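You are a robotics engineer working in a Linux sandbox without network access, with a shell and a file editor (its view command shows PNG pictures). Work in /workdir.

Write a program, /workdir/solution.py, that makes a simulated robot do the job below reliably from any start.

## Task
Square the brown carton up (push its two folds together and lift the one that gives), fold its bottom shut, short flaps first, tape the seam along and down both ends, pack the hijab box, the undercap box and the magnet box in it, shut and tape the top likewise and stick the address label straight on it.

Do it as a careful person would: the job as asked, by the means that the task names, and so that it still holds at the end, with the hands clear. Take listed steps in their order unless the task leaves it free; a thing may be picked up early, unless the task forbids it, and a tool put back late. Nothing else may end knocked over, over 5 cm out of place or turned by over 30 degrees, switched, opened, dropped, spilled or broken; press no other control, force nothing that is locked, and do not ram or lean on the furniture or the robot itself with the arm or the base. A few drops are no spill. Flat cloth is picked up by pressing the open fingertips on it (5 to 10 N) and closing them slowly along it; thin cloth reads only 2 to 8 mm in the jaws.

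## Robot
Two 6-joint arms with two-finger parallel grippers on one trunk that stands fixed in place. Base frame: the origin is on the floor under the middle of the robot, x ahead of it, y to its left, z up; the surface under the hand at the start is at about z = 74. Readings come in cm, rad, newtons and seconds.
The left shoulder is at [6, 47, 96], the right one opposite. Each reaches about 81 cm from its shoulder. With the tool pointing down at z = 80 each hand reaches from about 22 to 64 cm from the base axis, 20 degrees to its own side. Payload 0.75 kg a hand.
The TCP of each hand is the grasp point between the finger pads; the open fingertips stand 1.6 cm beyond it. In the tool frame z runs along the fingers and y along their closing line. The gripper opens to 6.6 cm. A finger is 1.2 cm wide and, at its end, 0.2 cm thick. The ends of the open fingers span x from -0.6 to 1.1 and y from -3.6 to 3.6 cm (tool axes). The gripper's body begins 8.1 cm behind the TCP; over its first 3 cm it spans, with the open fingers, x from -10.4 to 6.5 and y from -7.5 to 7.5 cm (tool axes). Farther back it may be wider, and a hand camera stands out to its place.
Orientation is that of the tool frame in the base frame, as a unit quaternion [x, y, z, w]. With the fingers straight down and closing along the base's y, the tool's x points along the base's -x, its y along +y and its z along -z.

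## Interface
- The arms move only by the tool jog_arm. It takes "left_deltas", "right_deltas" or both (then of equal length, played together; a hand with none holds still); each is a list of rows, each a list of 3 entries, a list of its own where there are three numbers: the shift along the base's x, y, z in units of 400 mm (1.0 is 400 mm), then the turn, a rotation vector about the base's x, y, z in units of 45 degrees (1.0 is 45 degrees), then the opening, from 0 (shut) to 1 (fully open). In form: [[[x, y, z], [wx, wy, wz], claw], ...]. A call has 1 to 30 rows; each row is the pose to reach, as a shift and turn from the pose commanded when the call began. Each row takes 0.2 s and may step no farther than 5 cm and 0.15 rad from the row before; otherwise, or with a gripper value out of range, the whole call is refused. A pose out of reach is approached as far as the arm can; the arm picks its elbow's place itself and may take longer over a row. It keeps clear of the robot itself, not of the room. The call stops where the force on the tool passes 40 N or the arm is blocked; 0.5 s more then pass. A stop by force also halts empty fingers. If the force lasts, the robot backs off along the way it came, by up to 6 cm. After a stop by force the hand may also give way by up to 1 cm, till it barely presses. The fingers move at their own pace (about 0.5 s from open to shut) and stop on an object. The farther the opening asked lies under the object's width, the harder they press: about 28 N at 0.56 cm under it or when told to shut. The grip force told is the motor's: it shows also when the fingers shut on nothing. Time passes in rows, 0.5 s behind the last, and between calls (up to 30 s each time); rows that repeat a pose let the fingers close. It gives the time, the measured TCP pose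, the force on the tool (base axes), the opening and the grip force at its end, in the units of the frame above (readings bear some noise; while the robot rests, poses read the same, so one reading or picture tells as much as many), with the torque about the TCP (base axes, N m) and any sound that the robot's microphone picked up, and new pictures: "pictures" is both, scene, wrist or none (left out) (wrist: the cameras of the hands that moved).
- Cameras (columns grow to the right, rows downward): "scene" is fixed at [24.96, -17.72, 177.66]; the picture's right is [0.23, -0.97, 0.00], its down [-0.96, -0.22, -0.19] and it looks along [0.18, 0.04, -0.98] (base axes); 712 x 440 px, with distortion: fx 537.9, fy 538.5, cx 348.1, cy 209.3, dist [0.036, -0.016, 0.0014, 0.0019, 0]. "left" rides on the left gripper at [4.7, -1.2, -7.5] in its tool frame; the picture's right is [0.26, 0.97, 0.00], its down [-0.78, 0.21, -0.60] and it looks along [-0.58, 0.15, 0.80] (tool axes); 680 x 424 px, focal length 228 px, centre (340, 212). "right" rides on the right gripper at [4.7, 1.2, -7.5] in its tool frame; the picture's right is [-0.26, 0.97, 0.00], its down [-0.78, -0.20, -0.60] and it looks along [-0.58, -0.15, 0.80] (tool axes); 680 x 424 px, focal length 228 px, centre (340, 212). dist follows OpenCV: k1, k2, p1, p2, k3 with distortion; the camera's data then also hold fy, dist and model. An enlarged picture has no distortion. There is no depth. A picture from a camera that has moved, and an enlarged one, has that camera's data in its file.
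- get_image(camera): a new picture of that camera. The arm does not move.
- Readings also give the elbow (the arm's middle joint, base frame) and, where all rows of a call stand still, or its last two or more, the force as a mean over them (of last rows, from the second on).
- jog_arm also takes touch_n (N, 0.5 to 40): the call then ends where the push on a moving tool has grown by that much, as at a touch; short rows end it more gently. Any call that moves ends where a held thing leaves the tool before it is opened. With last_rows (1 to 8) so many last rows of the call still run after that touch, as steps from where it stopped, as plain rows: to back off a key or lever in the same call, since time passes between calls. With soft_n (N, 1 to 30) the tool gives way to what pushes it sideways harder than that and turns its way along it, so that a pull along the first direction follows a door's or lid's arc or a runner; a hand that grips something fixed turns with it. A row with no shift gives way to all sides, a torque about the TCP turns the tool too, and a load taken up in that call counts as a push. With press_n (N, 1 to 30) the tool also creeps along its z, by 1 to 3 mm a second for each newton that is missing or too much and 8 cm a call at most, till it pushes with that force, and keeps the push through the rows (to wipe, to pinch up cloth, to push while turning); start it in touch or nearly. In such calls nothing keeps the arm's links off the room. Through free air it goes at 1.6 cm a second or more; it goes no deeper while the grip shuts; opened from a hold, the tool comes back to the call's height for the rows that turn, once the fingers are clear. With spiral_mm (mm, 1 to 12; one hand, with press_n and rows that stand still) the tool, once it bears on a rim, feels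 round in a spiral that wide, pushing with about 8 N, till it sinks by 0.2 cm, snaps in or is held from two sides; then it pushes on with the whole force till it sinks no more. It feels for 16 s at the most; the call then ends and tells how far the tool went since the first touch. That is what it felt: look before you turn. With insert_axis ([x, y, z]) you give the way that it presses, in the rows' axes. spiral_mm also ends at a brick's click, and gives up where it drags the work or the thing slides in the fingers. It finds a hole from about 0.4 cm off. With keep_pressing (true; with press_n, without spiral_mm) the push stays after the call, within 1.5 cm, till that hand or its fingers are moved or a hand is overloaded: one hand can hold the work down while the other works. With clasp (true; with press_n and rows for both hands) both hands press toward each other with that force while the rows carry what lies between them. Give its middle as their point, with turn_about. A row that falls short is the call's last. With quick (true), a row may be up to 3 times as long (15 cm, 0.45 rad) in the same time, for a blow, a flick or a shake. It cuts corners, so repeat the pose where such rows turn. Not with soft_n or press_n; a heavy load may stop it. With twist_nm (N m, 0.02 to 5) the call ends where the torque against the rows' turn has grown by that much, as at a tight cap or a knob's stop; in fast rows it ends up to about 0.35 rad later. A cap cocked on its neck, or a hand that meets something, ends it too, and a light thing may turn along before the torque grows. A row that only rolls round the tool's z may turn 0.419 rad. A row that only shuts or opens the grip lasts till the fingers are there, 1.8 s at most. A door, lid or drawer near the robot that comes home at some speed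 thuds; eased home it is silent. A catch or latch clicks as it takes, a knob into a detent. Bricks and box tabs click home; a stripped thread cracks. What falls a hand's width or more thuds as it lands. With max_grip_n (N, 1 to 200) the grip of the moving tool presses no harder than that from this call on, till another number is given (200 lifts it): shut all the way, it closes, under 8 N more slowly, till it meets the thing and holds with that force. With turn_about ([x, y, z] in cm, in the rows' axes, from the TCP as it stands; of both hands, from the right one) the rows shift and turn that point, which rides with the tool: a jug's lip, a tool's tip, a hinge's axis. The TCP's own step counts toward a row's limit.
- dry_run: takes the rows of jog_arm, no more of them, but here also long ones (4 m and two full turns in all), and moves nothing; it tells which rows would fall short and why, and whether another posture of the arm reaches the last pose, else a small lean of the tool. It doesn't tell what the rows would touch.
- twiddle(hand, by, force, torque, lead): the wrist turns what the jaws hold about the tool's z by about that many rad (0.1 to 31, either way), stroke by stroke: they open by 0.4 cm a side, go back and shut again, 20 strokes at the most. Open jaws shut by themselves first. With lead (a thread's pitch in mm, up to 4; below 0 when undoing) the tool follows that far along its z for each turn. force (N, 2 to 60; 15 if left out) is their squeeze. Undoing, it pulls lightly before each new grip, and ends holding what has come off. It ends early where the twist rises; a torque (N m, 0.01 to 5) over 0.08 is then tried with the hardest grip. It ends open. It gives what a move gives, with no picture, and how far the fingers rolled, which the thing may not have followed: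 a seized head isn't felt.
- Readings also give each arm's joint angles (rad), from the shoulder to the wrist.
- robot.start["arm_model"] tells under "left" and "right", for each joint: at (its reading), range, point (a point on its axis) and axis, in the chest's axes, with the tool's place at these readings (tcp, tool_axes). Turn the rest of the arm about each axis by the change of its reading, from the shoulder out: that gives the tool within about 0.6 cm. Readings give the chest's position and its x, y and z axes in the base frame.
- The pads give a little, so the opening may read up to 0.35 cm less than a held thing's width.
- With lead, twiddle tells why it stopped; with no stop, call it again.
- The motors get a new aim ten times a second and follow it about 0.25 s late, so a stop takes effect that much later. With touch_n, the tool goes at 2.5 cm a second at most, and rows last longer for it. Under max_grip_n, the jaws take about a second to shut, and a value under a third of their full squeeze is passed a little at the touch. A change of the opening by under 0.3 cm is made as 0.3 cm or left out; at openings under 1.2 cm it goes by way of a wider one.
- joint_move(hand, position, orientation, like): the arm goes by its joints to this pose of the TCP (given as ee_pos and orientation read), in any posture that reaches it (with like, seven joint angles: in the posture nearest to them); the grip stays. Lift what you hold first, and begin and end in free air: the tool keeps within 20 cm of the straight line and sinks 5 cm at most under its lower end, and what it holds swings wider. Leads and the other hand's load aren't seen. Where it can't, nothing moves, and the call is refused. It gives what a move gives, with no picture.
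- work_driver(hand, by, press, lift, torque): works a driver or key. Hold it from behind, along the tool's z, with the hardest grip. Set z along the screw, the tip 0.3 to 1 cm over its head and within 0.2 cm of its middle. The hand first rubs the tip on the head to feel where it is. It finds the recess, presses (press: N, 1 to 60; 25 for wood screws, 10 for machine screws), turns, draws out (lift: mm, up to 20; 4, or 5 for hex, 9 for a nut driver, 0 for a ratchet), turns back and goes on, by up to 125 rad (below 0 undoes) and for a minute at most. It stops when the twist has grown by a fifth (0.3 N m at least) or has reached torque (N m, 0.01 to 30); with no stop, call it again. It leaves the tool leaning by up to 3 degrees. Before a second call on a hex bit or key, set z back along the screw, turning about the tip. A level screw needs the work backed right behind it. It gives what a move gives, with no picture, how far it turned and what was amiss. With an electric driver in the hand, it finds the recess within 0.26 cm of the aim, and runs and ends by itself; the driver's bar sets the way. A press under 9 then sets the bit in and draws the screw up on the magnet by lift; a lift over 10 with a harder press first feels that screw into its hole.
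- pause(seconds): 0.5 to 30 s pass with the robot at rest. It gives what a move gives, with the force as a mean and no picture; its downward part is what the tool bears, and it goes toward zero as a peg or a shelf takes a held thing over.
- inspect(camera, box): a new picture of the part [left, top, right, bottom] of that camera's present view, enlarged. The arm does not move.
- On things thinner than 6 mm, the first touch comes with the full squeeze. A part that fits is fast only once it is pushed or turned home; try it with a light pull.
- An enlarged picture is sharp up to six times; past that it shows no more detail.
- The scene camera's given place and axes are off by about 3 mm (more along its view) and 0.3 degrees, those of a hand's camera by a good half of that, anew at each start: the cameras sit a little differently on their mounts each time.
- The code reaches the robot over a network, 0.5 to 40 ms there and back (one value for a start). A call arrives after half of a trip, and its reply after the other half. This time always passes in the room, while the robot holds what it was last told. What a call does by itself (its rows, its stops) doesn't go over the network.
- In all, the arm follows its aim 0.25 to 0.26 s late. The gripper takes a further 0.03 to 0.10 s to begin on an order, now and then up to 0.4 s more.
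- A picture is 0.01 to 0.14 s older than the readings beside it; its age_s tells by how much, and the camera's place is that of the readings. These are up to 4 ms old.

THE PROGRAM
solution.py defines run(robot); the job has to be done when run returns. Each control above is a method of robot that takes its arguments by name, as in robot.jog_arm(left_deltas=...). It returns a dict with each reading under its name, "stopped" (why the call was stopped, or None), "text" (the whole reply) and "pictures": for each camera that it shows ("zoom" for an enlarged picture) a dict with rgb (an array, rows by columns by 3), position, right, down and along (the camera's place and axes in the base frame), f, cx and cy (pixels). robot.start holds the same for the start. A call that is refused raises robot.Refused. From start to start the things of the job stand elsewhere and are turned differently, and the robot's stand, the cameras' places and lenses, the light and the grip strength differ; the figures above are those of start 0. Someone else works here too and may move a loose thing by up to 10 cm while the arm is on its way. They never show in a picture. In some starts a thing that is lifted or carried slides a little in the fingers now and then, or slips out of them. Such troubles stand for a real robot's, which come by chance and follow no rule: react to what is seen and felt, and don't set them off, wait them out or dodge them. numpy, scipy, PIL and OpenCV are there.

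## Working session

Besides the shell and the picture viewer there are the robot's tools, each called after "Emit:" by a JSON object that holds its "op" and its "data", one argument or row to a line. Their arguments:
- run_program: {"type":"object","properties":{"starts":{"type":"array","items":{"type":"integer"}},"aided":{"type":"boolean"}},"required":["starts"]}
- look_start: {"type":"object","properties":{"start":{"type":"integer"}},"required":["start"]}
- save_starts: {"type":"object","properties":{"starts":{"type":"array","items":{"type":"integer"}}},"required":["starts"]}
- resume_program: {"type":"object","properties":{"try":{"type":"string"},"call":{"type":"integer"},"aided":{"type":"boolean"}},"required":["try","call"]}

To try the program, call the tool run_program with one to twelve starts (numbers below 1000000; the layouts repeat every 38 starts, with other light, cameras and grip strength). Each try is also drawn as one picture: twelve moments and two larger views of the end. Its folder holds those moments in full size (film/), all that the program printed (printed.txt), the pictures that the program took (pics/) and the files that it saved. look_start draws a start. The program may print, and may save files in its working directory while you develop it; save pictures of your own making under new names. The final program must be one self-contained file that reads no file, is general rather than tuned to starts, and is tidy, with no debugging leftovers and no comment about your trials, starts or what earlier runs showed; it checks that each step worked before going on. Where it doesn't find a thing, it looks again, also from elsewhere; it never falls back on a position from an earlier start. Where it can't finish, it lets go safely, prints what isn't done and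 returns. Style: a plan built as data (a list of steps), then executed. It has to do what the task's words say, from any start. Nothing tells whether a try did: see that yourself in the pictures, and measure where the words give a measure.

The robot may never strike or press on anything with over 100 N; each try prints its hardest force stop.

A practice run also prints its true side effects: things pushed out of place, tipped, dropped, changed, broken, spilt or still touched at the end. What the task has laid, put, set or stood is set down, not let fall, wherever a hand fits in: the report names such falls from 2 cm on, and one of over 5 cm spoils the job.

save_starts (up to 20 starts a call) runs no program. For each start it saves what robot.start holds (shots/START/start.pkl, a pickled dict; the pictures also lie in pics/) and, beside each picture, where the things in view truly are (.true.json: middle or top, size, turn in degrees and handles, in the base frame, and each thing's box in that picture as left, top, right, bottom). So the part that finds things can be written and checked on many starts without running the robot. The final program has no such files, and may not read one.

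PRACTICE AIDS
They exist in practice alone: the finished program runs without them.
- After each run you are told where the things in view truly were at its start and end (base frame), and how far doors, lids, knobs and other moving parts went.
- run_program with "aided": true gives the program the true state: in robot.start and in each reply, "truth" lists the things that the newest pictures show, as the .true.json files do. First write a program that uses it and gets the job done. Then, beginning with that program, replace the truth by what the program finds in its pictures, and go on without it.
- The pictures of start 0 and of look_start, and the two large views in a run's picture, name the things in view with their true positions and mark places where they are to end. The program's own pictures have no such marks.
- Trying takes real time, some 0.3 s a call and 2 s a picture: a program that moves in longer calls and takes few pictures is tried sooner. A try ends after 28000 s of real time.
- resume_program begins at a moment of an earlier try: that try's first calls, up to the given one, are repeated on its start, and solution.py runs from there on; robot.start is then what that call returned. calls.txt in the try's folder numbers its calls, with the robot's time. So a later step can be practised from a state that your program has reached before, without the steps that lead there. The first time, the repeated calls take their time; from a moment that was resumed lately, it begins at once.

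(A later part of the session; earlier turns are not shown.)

Emit:
{"op": "resume_program", "data": {
  "try": "163_start25",
  "call": 210,
  "aided": true
}}

```text
start 25: the program ran to its end; ended at 482 s after 31 calls; force stops 0; side effects: none; picture: runs/165_start25/film.png
truly, at the start (base frame, cm): brown carton middle [34.1, -23.6, 74.2], turned -82.0 degrees; hijab box middle [48.7, 1.9, 75.9], turned -79.0 degrees; brown carton inside top [29.7, -24.3, 81.8], turned -82.0 degrees; undercap box middle [35.6, 2.7, 75.7], turned 0.0 degrees; magnet box middle [33.9, -6.0, 75.3], turned 8.0 degrees; address label middle [58.3, 12.4, 81.5], turned -89.0 degrees; brown carton back wall middle [36.3, -38.5, 75.1], turned to 178.0 degrees (shut 90.0, open 0.0); brown carton back top flap middle [45.0, -37.2, 75.1], turned to 0.0 degrees (shut 90.0, open 0.0); brown carton back bottom flap middle [27.5, -39.7, 75.1], turned to 0.0 degrees (shut 90.0, open 0.0); brown carton left wall middle [33.7, -20.2, 74.8], turned to 2.0 degrees (shut 90.0, open 0.0); brown carton left bottom flap middle [25.2, -21.4, 74.8], turned to 0.0 degrees (shut 90.0, open 0.0); brown carton left top flap middle [42.1, -19.0, 74.8], turned to 0.0 degrees (shut 90.0, open 0.0); brown carton front top flap middle [42.9, -22.4, 74.2], turned to 0.0 degrees (shut 90.0, open 0.0); rung bracket middle [32.5, 25.5, 76.1], turned -94.0 degrees; brown carton front bottom flap middle [25.4, -24.9, 74.2], turned to 0.0 degrees (shut 90.0, open 0.0); rung bracket middle [38.3, 25.5, 76.1], turned -90.0 degrees
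truly, at the end (base frame, cm): brown carton middle [23.2, -15.4, 86.6], turned -60.0 degrees; hijab box middle [45.0, 15.4, 75.9], turned 72.0 degrees; brown carton inside top [29.8, -11.5, 91.1], turned -60.0 degrees; undercap box middle [37.5, 18.0, 75.7], turned -107.0 degrees; magnet box middle [29.1, 19.8, 75.3], turned 103.0 degrees; address label middle [58.3, 12.4, 81.5], turned -89.0 degrees; rung bracket middle [32.5, 25.5, 76.1], turned -94.0 degrees; rung bracket middle [38.3, 25.5, 76.1], turned -90.0 degrees; rung middle [46.5, 35.5, 75.9], turned 0.0 degrees; rung middle [46.5, 40.3, 75.9], turned 0.0 degrees; brown carton right wall middle [35.6, -21.5, 86.6], turned to 87.4 degrees (shut 90.0, open 0.0); rung middle [46.5, 30.7, 75.9], turned 0.0 degrees; rung bracket middle [44.1, 25.5, 76.1], turned -86.0 degrees; brown carton right bottom flap middle [33.8, -18.1, 91.2], turned to 92.1 degrees (shut 90.0, open 0.0); rung rest middle [46.5, 35.5, 75.0], turned -90.0 degrees; red tape gun middle [53.1, -57.2, 76.9], turned 7.0 degrees
truly, parts that move: brown carton back wall turns from 90 (shut) to 0 (open) degrees: 178 at the start, 90.4 to 178 on the way, 92.6 at the end; brown carton back top flap turns from 90 (shut) to 0 (open) degrees: 0 at the start, -0.3 to 4.5 on the way, -0.3 at the end; brown carton back bottom flap turns from 90 (shut) to 0 (open) degrees: 0 at the start, -1.4 to 10.2 on the way, 1.4 at the end; brown carton left wall turns from 90 (shut) to 0 (open) degrees: 2 at the start, 2 to 89.6 on the way, 87.4 at the end; brown carton left bottom flap turns from 90 (shut) to 0 (open) degrees: 0 at the start, 0 to 91.6 on the way, 91.3 at the end; brown carton left top flap turns from 90 (shut) to 0 (open) degrees: 0 at the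 start, 0 to 0 on the way, -0 at the end; brown carton front top flap turns from 90 (shut) to 0 (open) degrees: 0 at the start, 0 to 4.7 on the way, 1.4 at the end; brown carton front bottom flap turns from 90 (shut) to 0 (open) degrees: 0 at the start, -1.3 to 82.3 on the way, 38.7 at the end
Trying to fold the long bottom flaps: the long flaps do not fold down.
UNDONE fold the long bottom flaps
```

```bash
cd /workdir; ./lg 165 210 | sed -E 's/push/p/g; s/ (lw|rw|bw|rbf|lbf|rtf|ltf): [0-9]+//g' | sed -n 6,40p
```

```text
   at 215 l [1 11.7 19.3] lag [0.1 0.1 0.3] p [0 0 0] F [1.4 -0.3 -1.3] r [-0.1 -12.2 22.4] lag [0.1 -0.1 -0.1] p [0 0 0] F [0.8 -3.2 3.2]
   at 216 l [1.2 8.9 19.4] lag [-0.1 -0.3 0.3] p [0 0 0] F [2.1 -0.1 -2.1] r [0.1 -9.3 22.3] lag [-0.1 0.2 0.2] p [0 0 0] F [-0.4 0.6 -1.4]
   at 217 l [1.2 7.9 19.5] lag [-0.1 0.4 0.1] p [-0 -4 0] F [-0 3.2 0.6] r [0.2 -7.8 22.4] lag [-0.2 0 0.2] p [0 4 -0.4] F [-0.5 -2.3 -2.3]
   at 218 l [1.1 8.3 19.5] lag [-0 0 0.1] p [-0 -3.6 0] F [-2.7 3.6 2.4] r [0.1 -7.2 22.3] lag [-0.1 0.2 0.2] p [0 4.1 -1.1] F [-2.2 1.6 -7.2]
   at 219 l [1.2 9.2 19.6] lag [-0.1 -0.9 0.1] p [-0 -3.6 0] F [-5.8 5 4.4] r [-0.2 -6 21.7] lag [0.2 0.2 0.3] p [0 4.5 -2.6] F [-3.2 2.6 -6.2]
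   at 220 l [1.2 9.2 19.6] lag [-0.1 -0.9 0.1] p [-0 -4.5 0] F [-5 5.9 4.2] r [-0.2 -6 21.7] lag [0.2 0.2 0.3] p [0 4.9 -2.8] F [-2.8 0.8 -4.2]
   at 221 l [1.1 9.2 19.6] lag [-0 -0.9 0] p [-0 -5.5 0] F [-6.3 6.9 5.3] r [-0.2 -5.9 21.7] lag [0.2 0.2 0.3] p [0 4.9 -2.8] F [-2.8 0.8 -4.1]
   at 222 l [1.2 9.1 19.8] lag [-0.1 -0.8 -0.2] p [-0 -6.4 0] F [-6.9 7.9 6.9] r [-0.2 -5.9 21.7] lag [0.2 0.1 0.3] p [0 4.7 -2.7] F [-2.7 1 -4.1]
   at 223 l [1.2 8.8 19.8] lag [-0.1 -0.5 -0.2] p [-0 -7.3 0] F [-8.5 8.6 8.3] r [-0.2 -5 20.9] lag [0.2 0.3 0.4] p [0 3.6 -3.6] F [-4.6 7.3 -11.9]
   at 224 l [1.2 8.8 19.9] lag [-0.1 -0.5 -0.2] p [-0 -7.9 0] F [-8.6 9 7.6] r [-0.2 -5 20.8] lag [0.2 0.3 0.5] p [0 2.6 -2.6] F [-3.9 6.4 -11]
   at 225 l [1.2 8.6 20] lag [-0.1 -0.3 -0.4] p [-0 -8.4 0] F [-8.5 9.3 8] r [-0.2 -4 20] lag [0.2 0.6 0.6] p [0 0.8 -1.4] F [-2.5 3.6 -8.3]
   at 226 l [1.1 5.7 20] lag [0 2.6 -0.4] p [-0 -8.7 0] F [-2.8 5.5 3.5] r [-0.4 -2.8 19.1] lag [0.4 0.3 0.2] p [0 0 0] F [-2.9 4.8 -10.2]
   at 227 l [0.9 3.6 20] lag [0.2 4.7 -0.3] p [-0 -6.2 0] F [2.6 -0.8 -1.8] r [0.4 -1.9 18.2] lag [-0.4 -0.2 -0.4] p [0 0 0] F [1.1 -1.5 2.9]
   at 228 l [1 8.7 22] lag [0.1 -0.1 0.5] p [0 0 0] F [1.6 -0.2 -0.8] r [0.4 -2.4 17.7] lag [-0.4 0.3 0.4] p [0 0 -7] F [0.9 -1.4 4.9]
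   at 229 l [0.9 4.4 22.2] lag [0.2 2.8 0.3] p [-0 -3.9 -0.8] F [2.7 -0.5 -2.1] r [0.5 -2.5 16.9] lag [-0.5 0.4 0.9] p [0 0 -7] F [1.1 -1.2 5.6]
   at 230 l [1 5.4 22.2] lag [0.1 1.2 0.2] p [-0 -1.4 -0.5] F [-0.8 -0.3 0] r [0.5 -2.6 16.9] lag [-0.5 0.5 0.9] p [0 0 -7] F [1 -0.9 5.3]
   at 231 l [1.1 5.6 21.9] lag [0 -0.1 -0.1] p [0 -0.2 -0.1] F [1 -0.1 -1.1] r [0.5 -2.6 16.9] lag [-0.5 0.5 0.9] p [0 0 -7] F [0.9 -0.7 5.2]
   at 232 l [1 4.3 21.2] lag [0.1 0.1 -0] p [-0 -0.3 -0.3] F [-0.3 -0.1 0.1] r [0.5 -2.6 16.9] lag [-0.5 0.5 0.9] p [0 0 -7] F [0.9 -0.5 5]
   at 233 l [1 3.1 20.4] lag [0.1 0.1 -0] p [-0 -0.2 -0.3] F [0 -0.3 -0.4] r [0.5 -2.6 16.9] lag [-0.5 0.5 0.9] p [0 0 -7] F [0.8 -0.3 4.8]
   at 234 l [1.1 2.6 19.4] lag [0 -0.2 -0.2] p [-0 -0.1 -0.4] F [2.1 -0.3 -1.4] r [0.5 -2.6 16.9] lag [-0.5 0.5 0.9] p [0 0 -7] F [0.8 -0.2 4.7]
   at 235 l [1 2.7 18] lag [0.1 -0.6 -0.2] p [0 -0 -1] F [2.1 0.1 -1.2] r [0.5 -2.6 16.8] lag [-0.5 0.5 1] p [0 0 -7] F [0.7 0 3.6]
   at 237 l [1.2 7.7 28.2] lag [-0.1 -0.1 0.5] p [0 0 0] F [1.2 -0.3 -1] r [0.6 -2.7 16.7] lag [-0.6 0.6 1.1] p [0 0 -7] F [0.8 -0 4.4]
   at 238 l [1.3 7.7 28.4] lag [-0.2 -0.2 0.3] p [0 0 0] F [0.4 -0.2 -0.7] r [0.2 -7.5 28.4] lag [-0.2 0 0.3] p [0 0 0] F [0.2 -0.2 0.3]
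   stand ([30 -11.8 -61.4] (42 84 0 84 0)) TRUE [29.7 -11.6 -60] {rbf: 92 fbf: 39 bbf: 1} (86.6 90)
XX call 240 Trouble(the long flaps do not fold down) fold_long_flaps:1924
END [fold the long bottom flaps] 482.3
```

```bash
cd /workdir; ls; wc -l src/*.py; cat src/50_carton.py
```

```text
build.py
dev
gl
lg
pics
runs
shots
sm
solution.py
src
src_bak1
src_bak10
src_bak11
src_bak2
src_bak3
src_bak4
src_bak5
src_bak6
src_bak7
src_bak8
src_bak9
start0
v
   119 src/10_geometry.py
   479 src/20_arms.py
   290 src/30_sight.py
   172 src/35_things.py
   293 src/40_job.py
   574 src/50_carton.py
   356 src/60_tape.py
   184 src/70_parking.py
   226 src/75_boxes.py
   126 src/80_label.py
    78 src/90_plan.py
  2897 total
# --------------------------------------------------------------------------------------------
# Making up the carton
# --------------------------------------------------------------------------------------------

SQUARE_ANGLES = range(60, 121, 3)
MOVABLE = ['carton'] + [box.name for box in BOXES]
FOLD_GRIP = 0.6
OUTER_FINGER, INNER_FINGER = (vec(0, side * FOLD_GRIP * OPENING / 2, TIP) for side in (-1, 1))


def each_side(job, pose):
    """A waypoint for both hands: pose is given 1 for the left hand and -1 for the right."""
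    return {job.left: pose(1), job.right: pose(-1)}


def lifted(waypoint, height):
    return {arm: moved(pose, height * Z) for arm, pose in waypoint.items()}


def note_carton(job, place, height):
    job.carton = place
    half = SIDE - FLAP * sin_cos(min(job.flaps.near, job.flaps.far, 0))[0] if job.rim else TUBE
    job.room.blocks['carton'] = Block(place, 2 * END, 2 * half, height)


def find_lying_carton(job):
    place, angle = job.find('squared carton', lambda view: fit_lying_carton(
        view, job.carton, 8, SQUARE_ANGLES), job.carton.at(up=8), 19)
    note_carton(job, place.shifted(WIDTH / 2 * sin_cos(angle)[1]), WIDTH + 0.5)
    job.carton_view = job.found_in
    return angle


def find_carton(job, expected=None):
    """Finds the standing carton and how its flaps stand."""
    def fit(view):
        fits = (fit_standing_carton(view, job.rim, job.carton, expected or job.flaps, reach) for reach in (11, 22))
        return next(filter(None, fits), None)

    place, job.flaps = job.find('carton', fit, job.carton.at(up=job.rim - 3), 18)
    note_carton(job, place, job.rim + FLAP * max(sin_cos(angle)[1] for angle in job.flaps[:4]))
    job.carton_view = job.found_in


def confirm_carton(job):
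    """Makes sure that nobody has moved the squared carton while the hands were on their way."""
    faces = standing_carton(job.rim, job.flaps) if job.rim else lying_carton(90)
    edges = Edges(job.look()).without_robot()
    seen, score = edges.fit(faces, job.carton, 10, 20)
    here = edges.fit(faces, job.carton, 0.8, 2)[1]
    log('   confirm', rnd(job.carton.local(seen.at())), round(seen.yaw - job.carton.yaw), round(score, 2), round(here, 2))
    if (not seen.near(job.carton, 1.5, 4) and score > 1.12 * here
            and edges.novelty(Edges(job.carton_view), faces, seen) > 0.06):
        raise Trouble('the carton is no longer where it was')


def squaring_poses(job, place):
    """The left fingers as a stop at one fold, and the outer right finger behind the other."""
    lifter = lean(-place.u, 20, 90)
    behind = place.at(LENGTH / 2 + WIDTH + 1.8, -1)
    return {job.left: tip_at(place.at(-LENGTH / 2 - 1.7, -1), lean(place.u, 36, -90), 0),
            job.right: Pose(behind - lifter @ OUTER_FINGER, lifter, FOLD_GRIP)}


# Where both hands hold the carton's ends: how high and how far across, how far they are rolled
# about its length, and how far each is tilted about the line through its fingertips.
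# The fingertips bear the carton's weight only at tilts up to about 15 degrees.
Hold = namedtuple('Hold', 'up across roll tilts')
LYING_HOLD, STOOD_UP_HOLD = Hold(10.2, -2, 0, (10, 10)), Hold(TUBE + 2, 2.5, 90, (8, -8))
FLIP_HOLD, FLIPPED_HOLD = Hold(11, 0, 188, (-11, -11)), Hold(6.85, 0, 8, (11, 11))
SHIFTING_HOLD = Hold(14.5, 0, 90, (13, -13))


def clasp(job, place, hold, gap=0.0, squeeze=0.0):
    """Both hands with their fingertips on the carton's ends."""
    def pose(side):
        way = side * place.u
        R = turn(-place.u, hold.roll) @ lean(way, 90 - hold.tilts[side < 0])
        return tip_at(place.at(0, hold.across, hold.up) - (END + 0.05 + gap) * way, R, 0.6, squeeze * way)

    return each_side(job, pose)


def cradle(job, place, gap=0.0, squeeze=0.0, rim=UPRIGHT, diagonal=1):
    """Both hands with their open fingers astride two opposite corners of the standing carton."""
    def pose(side):
        middle, way = place.at(up=rim - 3.45), side * unit(place.u - diagonal * place.n)
        corner = middle - side * (END * place.u - diagonal * SIDE * place.n)
        return tip_at(corner + (1.9 - gap) * way, lean(way, 50), 0.7, squeeze * unit(middle - corner))

    return each_side(job, pose)


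def flat_points(place):
    along = (-LENGTH / 2, LENGTH / 2 + WIDTH)
    return place.world(grid(along, (-TUBE, TUBE), 1, 1.5).reshape(-1, 3))


def hands_points(waypoints):
    return np.vstack([outer_points(pose) for waypoint in waypoints for pose in waypoint.values()])


def squaring_points(job, place):
    """The low points that the carton and the hands take up while it is squared and picked up."""
    hands = [squaring_poses(job, place)] + [clasp(job, place, LYING_HOLD, gap) for gap in (0, 2)]
    leaning = np.vstack([grid((-LENGTH / 2 - up,) * 2, (-TUBE, TUBE), up, 1.5)[0] for up in range(9)])
    return np.vstack([flat_points(place), hands_points(hands), place.world(leaning)])


def squaring_place(job):
    def merit(place):
        room = job.room.clearance(squaring_points(job, place), MOVABLE)
        return min(1.0, room), place.x, min(2.0, room), -abs(place.y - min(job.carton.y, -13))

    return max((Place(max(x, job.room.edge + 9), y, -90) for x in (40, 38, 36) for y in range(-17, -5)),
               key=merit)


def floor_points(place):
    return place.world(grid((-END - 1.5, END + 1.5), (-SIDE - 1.5, SIDE + 1.5), 1, 1.5).reshape(-1, 3))


def bottom_up_place(upright):
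    """The place for work on the bottom that goes with a place for work on the upright carton."""
    return Place(upright.x, min(upright.y, -6), -52)


def working_place(job):
    return job.standing if job.rim == UPRIGHT else bottom_up_place(job.standing)


def standing_points(job, place):
    """The low points that the standing carton takes up, and the hands that shift it."""
    return np.vstack([floor_points(place), floor_points(bottom_up_place(place)),
                      floor_points(taping_place(job)),
                      hands_points([cradle(job, place, 2)])])


def flipping_points(job, place):
    """The low points that the carton and the hands take up while it is turned over."""
    hands = [clasp(job, place, hold, gap) for hold in (FLIP_HOLD, FLIPPED_HOLD) for gap in (0, 2)]
    return np.vstack([floor_points(place), hands_points(hands)])


def roomiest(job, places, points, enough):
    """Those of the places whose points keep that clear of the fixed things, or come nearest to it."""
    room = [min(enough, job.room.clearance(points(job, place), MOVABLE)) for place in places]
    return [place for place, clearance in zip(places, room) if clearance > max(room) - 0.3]


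def standing_places(job):
    """Places where both arms can work on the upright carton, the best first."""
    return roomiest(job, [Place(max(x, job.room.edge + 7), y, yaw)
                          for x, y, yaw in ((37, -4, -49), (37, -6, -50), (36, -8, -51))], standing_points, 0)


def flipping_places(job):
    """Places where both arms can turn the carton over and then shift it, the best first."""
    places = [Place(max(x, job.room.edge + 8), y, -73)
              for x, y in ((41, -10), (39, -13), (37, -16), (42, -7), (42, -4))]
    return roomiest(job, [place for place in places if slack('left', cradle(job, place)[job.left]) > 4],
                    flipping_points, 1.5)


# Where the left and the right fingertips may bear on the flat carton to slide it, the best first.
SLIDING_POINTS = [((-6, -3.5), (17, 3)), ((-3, -7), (15, 6)), ((2, -9), (13, 9))]


def sliding_poses(job, points, place, up=1.1, push=0):
    """The hands with their fingertips on those points of the flat carton that are not None."""
    leans = lean(heading(-80), 36, -90), lean(heading(75), 15)
    return {arm: tip_at(place.at(*point, up), R, 0, -push * Z)
            for arm, point, R in zip(job.body.arms, points, leans) if point}


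def next_slide(job, start, goal):
    """Where the hands bear for a slide, and its end. The right hand alone brings it within reach."""
    def usable(points, place):
        left, right = sliding_poses(job, points, place).values()
        return (slack('left', left) > 5.5 and job.room.clearance(outer_points(left), MOVABLE) > 1
                and min(left.p[0], right.p[0]) > max(job.room.edge + 4, 30))

    towards = unit(goal.at() - start.at() + 4 * Y)
    for distance, share, points in itertools.product(range(20), (1, 0.7, 0.4), SLIDING_POINTS):
        place = Place(*(start.at() + distance * towards)[:2], start.yaw)
        end = goal if share == 1 else place.toward(goal, share)
        if usable(points, place) and usable(points, end):
            if distance:
                return (None, (WIDTH / 2, 0)), Place(*(place.at() + 2 * towards)[:2], start.yaw)
            return points, end
    return SLIDING_POINTS[0], goal


def aimed_off(aim, goal, reached):
    """Where to aim next for a goal, after aiming like this has brought a thing that far."""
    return Place(*(aim + np.clip(np.subtract(goal, reached), (-1, -1, -5), (1, 1, 5))))


def slide_flat_carton(job):
    """Slides the flat carton under the fingertips to where both hands can work on it."""
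    body, goal, aim = job.body, job.squaring, job.squaring
    find_flat_carton(job)
    for _ in range(7):
        start = job.carton
        if start.near(goal, 1.5, 5):
            return
        points, end = next_slide(job, start, aim)
        hands = partial(sliding_poses, job, points)
        body.travel([hands(start, 5), hands(end)])
        body.settle(*hands(start))
        seen = fit_flat_carton(job.look(), start, 2, 5)
        stayed = seen and seen.near(start, 1.2, 3)
        if stayed:
            body.move([hands(start), hands(start, push=6)], speed=1)
            body.move([hands(start.toward(end, share), push=6) for share in np.linspace(0.2, 1, 5)],
                      speed=1, spin=0.05)
            body.move([hands(end), hands(end, 8)], speed=2)
        find_flat_carton(job)
        if stayed and end is aim:
            aim = aimed_off(aim, goal, job.carton)
    if not job.carton.near(goal, 2.5, 7):
        raise Trouble('the flat carton does not slide into place')


def on_arc(hinge, u, angle, radius=WIDTH):
    sin, cos = sin_cos(angle)
    return hinge + radius * (cos * u + sin * Z)


def raise_fold(job, finger_height):
    """Pushes the two folds together and lifts the right one until the carton is square.

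    Gives the hinge that the fold turns about, or None if the carton stayed flat.
    """
    body, left, right, u = job.body, job.left, job.right, job.carton.u
    down = squaring_poses(job, job.carton)
    body.travel([lifted(down, 7), down])
    body.move([lifted(down, 1.5)])
    body.settle(left, right)
    seen = fit_flat_carton(job.look(), job.carton, 2, 5)
    if not seen or not seen.near(job.carton, 0.7, 2.5):
        body.move([lifted(down, 8)])
        return None
    right.point = OUTER_FINGER
    body.move([lifted(down, 0.9)], speed=0.6)
    body.touch_down(body.arms, 1.75, 0.25)
    body.move([{left: Pose(left.pose.p - 0.3 * Z), right: Pose(right.pose.p + finger_height * Z)}],
              speed=0.7)
    for _ in range(4):
        body.shift(right, -0.81 * u)
        body.level(right)
    body.shift(right, -1.8 * u, speed=0.7)
    hinge = right.place() - WIDTH * u - 0.52 * Z

    def arc(angle, inward, ahead=0.5):
        return right.at(on_arc(hinge, u, angle, WIDTH - inward) - ahead * u, down[right].R)

    body.go(right, arc(14, 1.8, 0), arc(14, 0, 4), speed=0.6)
    body.go(right, arc(25, 2.8), arc(40, 2.2), arc(55, 1.6), speed=1.2)
    seen = fit_lying_carton(job.zoom(job.carton.at(4, 0, 6), 22), job.carton, 2, range(2, 80, 4))
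    if seen and seen[1] > 30:
        body.go(right, arc(65, 1.4), arc(75, 1.3), arc(86, 1.3), speed=1.2)
        return hinge
    body.go(right, arc(40, 1), arc(20, 0), arc(10, -1), arc(10, -3), speed=1.2)
    body.move([lifted(down, 8)], speed=2)
    right.empty()
    return None


def bend_past_square(job, hinge):
    """Rolls the right hand out of the fold onto the top wall, and leans the carton over with it."""
    body, left, right, place = job.body, job.left, job.right, job.carton
    fold, stop, u = right.place(), left.goal.p, place.u
    angle = math.degrees(math.acos((fold - hinge) @ u / WIDTH))
    body.go(right, right.at(fold, turn(place.n, 6) @ lean(place.n, 0), push=-4 * u - 6 * Z), spin=0.06)
    right.point = INNER_FINGER
    hinge = fold - FOLD_GRIP * OPENING * u + 0.3 * Z - on_arc(ZERO, u, angle)

    def on_top(angle, down, ahead=0.0):
        return right.at(on_arc(hinge, u, angle), turn(place.n, -10) @ lean(place.n, 18),
                        push=-ahead * u - down * Z)

    body.go(right, on_top(angle, 12, 4), spin=0.06)
    body.go(left, Pose(stop - 2 * u + Z), Pose(stop - 14 * u + 14 * Z))
    body.go(right, on_top(92, 12, 4), on_top(102, 11, 2.5), on_top(112, 9.5, 1), on_top(123, 8),
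            on_top(135, 7), speed=1.2)
    body.wait(30)
    body.go(right, on_top(122, 5), on_top(110, 3), on_top(98, 2), on_top(92, 0), speed=1.2)
    body.shift(right, 6 * Z, speed=2)
    right.empty()


def square_up(job):
    for finger_height in (0.88, 0.8, 0.96, 0.88, 0.72, 1.04):
        slide_flat_carton(job)
        hinge = raise_fold(job, finger_height)
        if hinge is not None:
            break
    else:
        raise Trouble('the flat carton does not open')
    bend_past_square(job, hinge)
    note_carton(job, job.carton, WIDTH + 0.5)
    if abs(find_lying_carton(job) - 90) > 13:
        raise Trouble('the carton does not stay square')


def move_carton(job, stages, force):
    """Squeezes the carton between both hands and takes it through the stages.

    Each stage gives the hands' poses for a gap to the carton or a squeeze on it.
    """
    body, first, last = job.body, stages[0], stages[-1]
    spread = job.rim and min(job.flaps.near, job.flaps.far) < -15
    approach = [lifted(first(9), 12), first(9), first(2)] if spread else [lifted(first(4), 16), first(2)]
    retreat = [last(9), lifted(last(9), 12)] if spread else [lifted(last(3.5), 2), lifted(last(4.5), 16)]
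    way = first(0, 1)[job.left].push
    body.travel(approach + [stage() for stage in stages])
    confirm_carton(job)
    body.move(approach[1:])
    body.settle(job.left, job.right)
    body.move([first()], speed=1)
    squeeze = force
    for _ in range(4):
        body.move([first(0, squeeze)], speed=1)
        # The softer an arm is, the better it tells the force.
        missing = force - np.average([-job.left.force() @ way, job.right.force() @ way],
                                     weights=[arm.give(way) ** 2 for arm in body.arms])
        log('   squeeze', round(squeeze, 1), 'missing', round(missing, 1), 'F', rnd(job.left.force()), rnd(job.right.force()), 'lag', rnd([job.left.lag() @ way, -job.right.lag() @ way]), 'give', round(job.left.give(way), 2), round(job.right.give(way), 2))
        squeeze = float(np.clip(squeeze + 1.1 * missing, force - 4, force + 6))
        if abs(missing) < 1:
            break
    if abs(missing) > 3:
        body.move(approach[::-1], speed=2)
        raise Trouble('the hands do not get hold of the carton')
    body.move([stage(0, squeeze) for stage in stages[:-1]], speed=2)
    body.move([last(0, squeeze), last(), last(2)], speed=1)
    body.move(retreat, speed=3, may_stop=True)


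def carry_carton(job, stages, force):
    """Carries the carton by its ends through places, each with its hold."""
    move_carton(job, [partial(clasp, job, *stage) for stage in stages], force)


def raised(hold, height):
    return hold._replace(up=hold.up + height)


def place_to_clasp(job, hold, planned):
    """The carton's place, or one a little nearer to the planned one if the hands need that room."""
    across = np.clip(job.carton.local(planned.at())[1], -1, 1)
    yaw = job.carton.yaw + np.clip(planned.yaw - job.carton.yaw, -5, 5)
    nearer = job.carton.shifted(0, across)._replace(yaw=yaw)
    return max((job.carton.toward(nearer, share) for share in (0, 0.5, 1)), key=lambda place: min(
        1.0, job.room.clearance(hands_points([clasp(job, place, hold, gap) for gap in (0, 2, 4)]), ['carton'])))


def rolling_hold(job, place):
    """A hold high enough for the carton's outer edge to swing clear of all things as it is stood up."""
    radius = math.hypot(TUBE - LYING_HOLD.across, LYING_HOLD.up)
    arc = vec(*((along, radius * cos - 1, -radius * sin) for along in np.linspace(-END, END, 9)
                for sin, cos in map(sin_cos, range(30, 101, 7))))
    return max((raised(STOOD_UP_HOLD, height) for height in (5.5, 7.5, 9.5, 12)), key=lambda hold: min(
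        1.5, job.room.clearance(place.world(arc + hold.up * Z), ['carton'])))


def stand_bottom_up(job):
    """Lifts the squared carton by its ends and stands it on its open top flaps."""
    job.rim = None
    find_lying_carton(job)
    start, goal = place_to_clasp(job, LYING_HOLD, job.squaring), working_place(job)
    over = goal._replace(yaw=start.yaw)
    high = rolling_hold(job, over)
    stages = [(start, LYING_HOLD), (start, LYING_HOLD._replace(up=high.up))]
    stages += [(over, Hold(high.up, 2.5 * roll / 45 - 2.5, roll, (10 - roll / 9,) * 2))
               for roll in range(0, 91, 10)]
    stages += [(over.toward(goal, share), high._replace(tilts=(8 * share, -8 * share)))
               for share in np.linspace(0.1, 1, 10)]
    carry_carton(job, stages + [(goal, raised(STOOD_UP_HOLD, up)) for up in (2, -0.2)], 5)
    job.rim, job.flaps = BOTTOM_UP, OPEN
    note_carton(job, goal, 2 * TUBE)
    find_carton(job)


def shifting_options(job, end):
    """The stages of each way to bring the carton to a place: lifted by its ends, or slid by its corners.

    Pressed at its corners, a carton with no flap folded would collapse.
    """
    way = [job.carton.toward(end, share) for share in np.linspace(0, 1, 7)]
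    slid = [[partial(cradle, job, place, rim=job.rim, diagonal=diagonal) for place in way] for diagonal in (1, -1)]
    if job.rim == UPRIGHT:
        return slid + [[partial(clasp, job, place, FLIPPED_HOLD) for place in way]]
    stages = [(way[0], SHIFTING_HOLD), *((place, raised(SHIFTING_HOLD, 1.5)) for place in way), (end, SHIFTING_HOLD)]
    return [[partial(clasp, job, *stage) for stage in stages]] + (slid if job.flaps.left > 45 else [])


def next_shift(job, goal):
    """The stages and the end of the longest shift toward a goal that the arms can make."""
    def ease(stages):
        waypoints = [stages[0](4)] + [stage() for stage in stages]
        room = job.room.clearance(hands_points(waypoints), ['carton']) + 1.5
        return min(room / 10, *(best_posture(arm.hand, [waypoint[arm] for waypoint in waypoints])[1]
                                for arm in job.body.arms))

    options = [(stages, end) for end in (job.carton.toward(goal, share) for share in (1, 0.6, 0.3))
               for stages in shifting_options(job, end)]
    return max(options, key=lambda option: min(-0.02, ease(option[0])))


def shift_carton(job, goal, distance=2.0, angle=3.5):
    """Brings the standing carton to a place, unless it is near enough."""
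    aim = goal
    find_carton(job)
    for _ in range(4):
        if job.carton.near(goal, distance, angle):
            return
        stages, end = next_shift(job, aim)
        move_carton(job, stages, 4 if stages[0].func is cradle else 5)
        note_carton(job, end, job.room.blocks['carton'].height)
        find_carton(job)
        if end.near(aim, 0.1, 0.1):
            aim = aimed_off(aim, goal, job.carton)
    if not job.carton.near(goal, distance + 1, angle + 3):
        raise Trouble('the carton does not come to its place')


def turn_over(job):
    """Lifts the carton by its ends and turns it from its top flaps onto its taped bottom."""
    job.rim, job.flaps, goal = BOTTOM_UP, SHUT, job.flipping
    shift_carton(job, goal)
    start = place_to_clasp(job, FLIP_HOLD, goal)
    stages = [(start.toward(goal, share), Hold(18.5, 0, 188 - 180 * share, (-11 * sin_cos(180 * share)[1],) * 2))
              for share in np.linspace(0, 1, 19)]
    carry_carton(job, [(start, FLIP_HOLD)] + stages + [(goal, raised(FLIPPED_HOLD, up)) for up in (2, -0.4)], 7)
    job.rim, job.flaps = UPRIGHT, OPEN
    note_carton(job, goal, UPRIGHT + FLAP)
    find_carton(job)


def fold_short_flaps(job, angle=152):
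    """Folds both short flaps in and pinches each against its wall, so that they stay down."""
    shift_carton(job, working_place(job), 3, 6)
    body, place, hinge = job.body, job.carton, job.rim - 0.35

    def at(inward, up, push_in=0, push_down=0, grip=1.0):
        def pose(side):
            way = side * place.u
            return tip_at(place.at(0, 3, hinge + up) + (inward - END + 0.2) * way, lean(place.n, 20),
                          grip, push_in * way - push_down * Z)
        return each_side(job, pose)

    body.travel([at(-7, 10), at(1.4, -2.8)])
    confirm_carton(job)
    body.move([at(-7, 6)])
    body.settle(job.left, job.right)
    body.move([at(-4.5, 5.7), at(-3.4, 5.5, 2), at(-1, 4.5, 2, 2), at(1, 2.7, 1, 3),
               at(1.6, 0.5, 0, 3), at(1.4, -2.8, 0, 3)], speed=1.5)
    spans = {arm: min(OPENING, 0.55 + (TABLE + hinge + 0.4 - arm.place()[2])
                      * math.tan(math.radians(180 - angle))) for arm in body.arms}
    body.move([{arm: at(span / 2 - 0.2, -2.8, 0, 2, 1 + (span / OPENING - 1) * share)[arm]
                for arm, span in spans.items()} for share in (0.3, 0.6, 1)], hold=4, may_stop=True)
    body.wait(10)
    body.move([at(1.2, -2.8)], hold=2, may_stop=True)
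    body.move([at(1.2, 2), at(-5, 11)], speed=2)
    find_carton(job, job.flaps._replace(right=85, left=85, shear=0))
    if min(job.flaps.left, job.flaps.right) < 60:
        raise Trouble('the short flaps do not stay down')


def on_long_flaps(job, angles, sense, backing, gap=0.0, wide=0.0):
    """The shut fingers at the far flap (left hand) and the near one, and the ways in which they push.

    sense is 1 to fold the flaps in and -1 to spread them. wide takes the hands farther apart.
    A hand that is backing stays by the crease, where its push does not turn the flap.
    """
    place = job.carton

    def pose(side):
        inward, (sin, cos) = -side * place.n, sin_cos(angles[int(side < 0)])
        along, way = sin * inward + cos * Z, sense * (cos * inward - sin * Z)
        swing, tilt, offset = (-30, 55 - 9 * max(sin, 0), 0.7 + 0.4 * sense) if side > 0 else (115, 35, 0)
        hinge = place.at(offset, 0, job.rim) - (SIDE - wide * min(sin, 0)) * inward
        radius = np.interp(sin, (-0.5, 0, 0.7, 1), (5.6, 4.9, 4.7, 5.6)) if sense > 0 else 5.6
        radius = 2.0 if backing[int(side < 0)] else radius
        tip = hinge + radius * along - (gap + 0.15 + 0.45 * cos) * way
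        return tip_at(tip, lean(heading(place.yaw + swing), tilt, -90 * side), 0, way)

    return each_side(job, pose)


def pushing(waypoint, forces):
    return {arm: pose._replace(push=forces.get(arm, 0) * pose.push) for arm, pose in waypoint.items()}


def backing_hands(first, last):
    return (first == last) & (np.abs(first) < 25)


def turn_long_flaps(job, first, last, sense):
    """Turns the flaps, pushing as hard as it takes to keep up with them. Tells whether they gave way.

    The hand of a flap that stays keeps the carton from sliding: it backs the flap, or holds it down.
    """
    body, spans, backing = job.body, np.abs(last - first), backing_hands(first, last)
    holding = {arm: 7.0 for arm, angle in zip(body.arms, first) if angle == 90}
    forces = {arm: 4.0 for arm in body.arms if arm not in holding}
    body.move([pushing(on_long_flaps(job, first, sense, backing, 0.3), holding)], speed=1.5)
    for turned in (12, *np.linspace(21, spans.max(), int(spans.max() / 14))):
        waypoint = on_long_flaps(job, first + sense * np.minimum(turned, spans), sense, backing)
        for _ in range(4):
            free = body.move([pushing(waypoint, {**forces, **holding})], speed=1.5, may_stop=True)
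            lags = {arm: (waypoint[arm].p - arm.pose.p) @ waypoint[arm].push for arm in forces}
            for arm, lag in lags.items():
                more = np.clip(0.8 * lag / arm.give(waypoint[arm].push), -2.5, 2.5)
                forces[arm] = float(np.clip(forces[arm] + more, 0, 10))
            if max(lags.values()) < 0.5 or not free:
                break
        if sum(lags.values()) > 3 or not free:
            return False
    return True


def bend_long_flaps(job, stages, rest):
    """Takes the long flaps through stages, each the angles of the far flap and the near one.

    The hands leave them at the angle rest. Tells whether the flaps gave way.
    """
    body, stages = job.body, np.array(stages, float)
    first, last = stages[0], stages[-1]
    sense = np.sign(sum(last - rest))

    def beside(angles, gap=0.0, wide=0.0, backing=(False, False)):
        return pushing(on_long_flaps(job, angles, sense, backing, gap, wide), {})

    entry = [lifted(beside(first, 3.5, 3), 6), beside(first, 3.5, 3),
             beside(first, 3.5, 0, backing_hands(*stages[:2]))]
    body.travel(entry + [beside(angles) for angles in stages])
    confirm_carton(job)
    body.move(entry[1:])
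    body.settle(job.left, job.right)
    if not all(turn_long_flaps(job, *turn, sense) for turn in zip(stages, stages[1:])):
        body.move([{arm: Pose(arm.pose.p + Z, push=ZERO) for arm in body.arms}, entry[0]], speed=1.5)
        return False
    body.wait(10)
    leaving = [beside(angles) for angles in np.linspace(last, rest, 7)] + [lifted(beside((rest, rest), 1), 6)]
    for arms in ([job.left], [job.right]) if sense > 0 else [body.arms]:
        body.move([{arm: waypoint[arm] for arm in arms} for waypoint in leaving], speed=1.5)
    return True


def fold_long_flaps(job):
    """Folds the long flaps in: together if they are spread, else one after the other.

    A fresh crease gives all at once, which would leave a push on the other flap with no backing.
    """
    shift_carton(job, working_place(job), 3, 5)
    far, near = job.flaps.far, job.flaps.near
    halfway = [] if max(far, near) < -20 else [(90, near) if far > near + 15 else (far, 90)]
    folded = bend_long_flaps(job, [(far, near), *halfway, (90, 90)], 20)
    find_carton(job, AJAR if folded else None)
    if not folded and max(job.flaps.near, job.flaps.far) < 15:
        fold_short_flaps(job)
    if not folded or min(job.flaps.near, job.flaps.far) < 44:
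        raise Trouble('the long flaps do not fold down')


def spread_long_flaps(job):
    """Bends the long flaps outward, so that the hand that packs fits between them."""
    shift_carton(job, job.standing)
    bend_long_flaps(job, [np.minimum((job.flaps.far, job.flaps.near), 0), (-66, -74)], -10)
    find_carton(job, Flaps(-SPREAD, 0, -SPREAD, 0))
    if max(job.flaps.near, job.flaps.far) > -20:
        raise Trouble('the long flaps do not stay spread')
```

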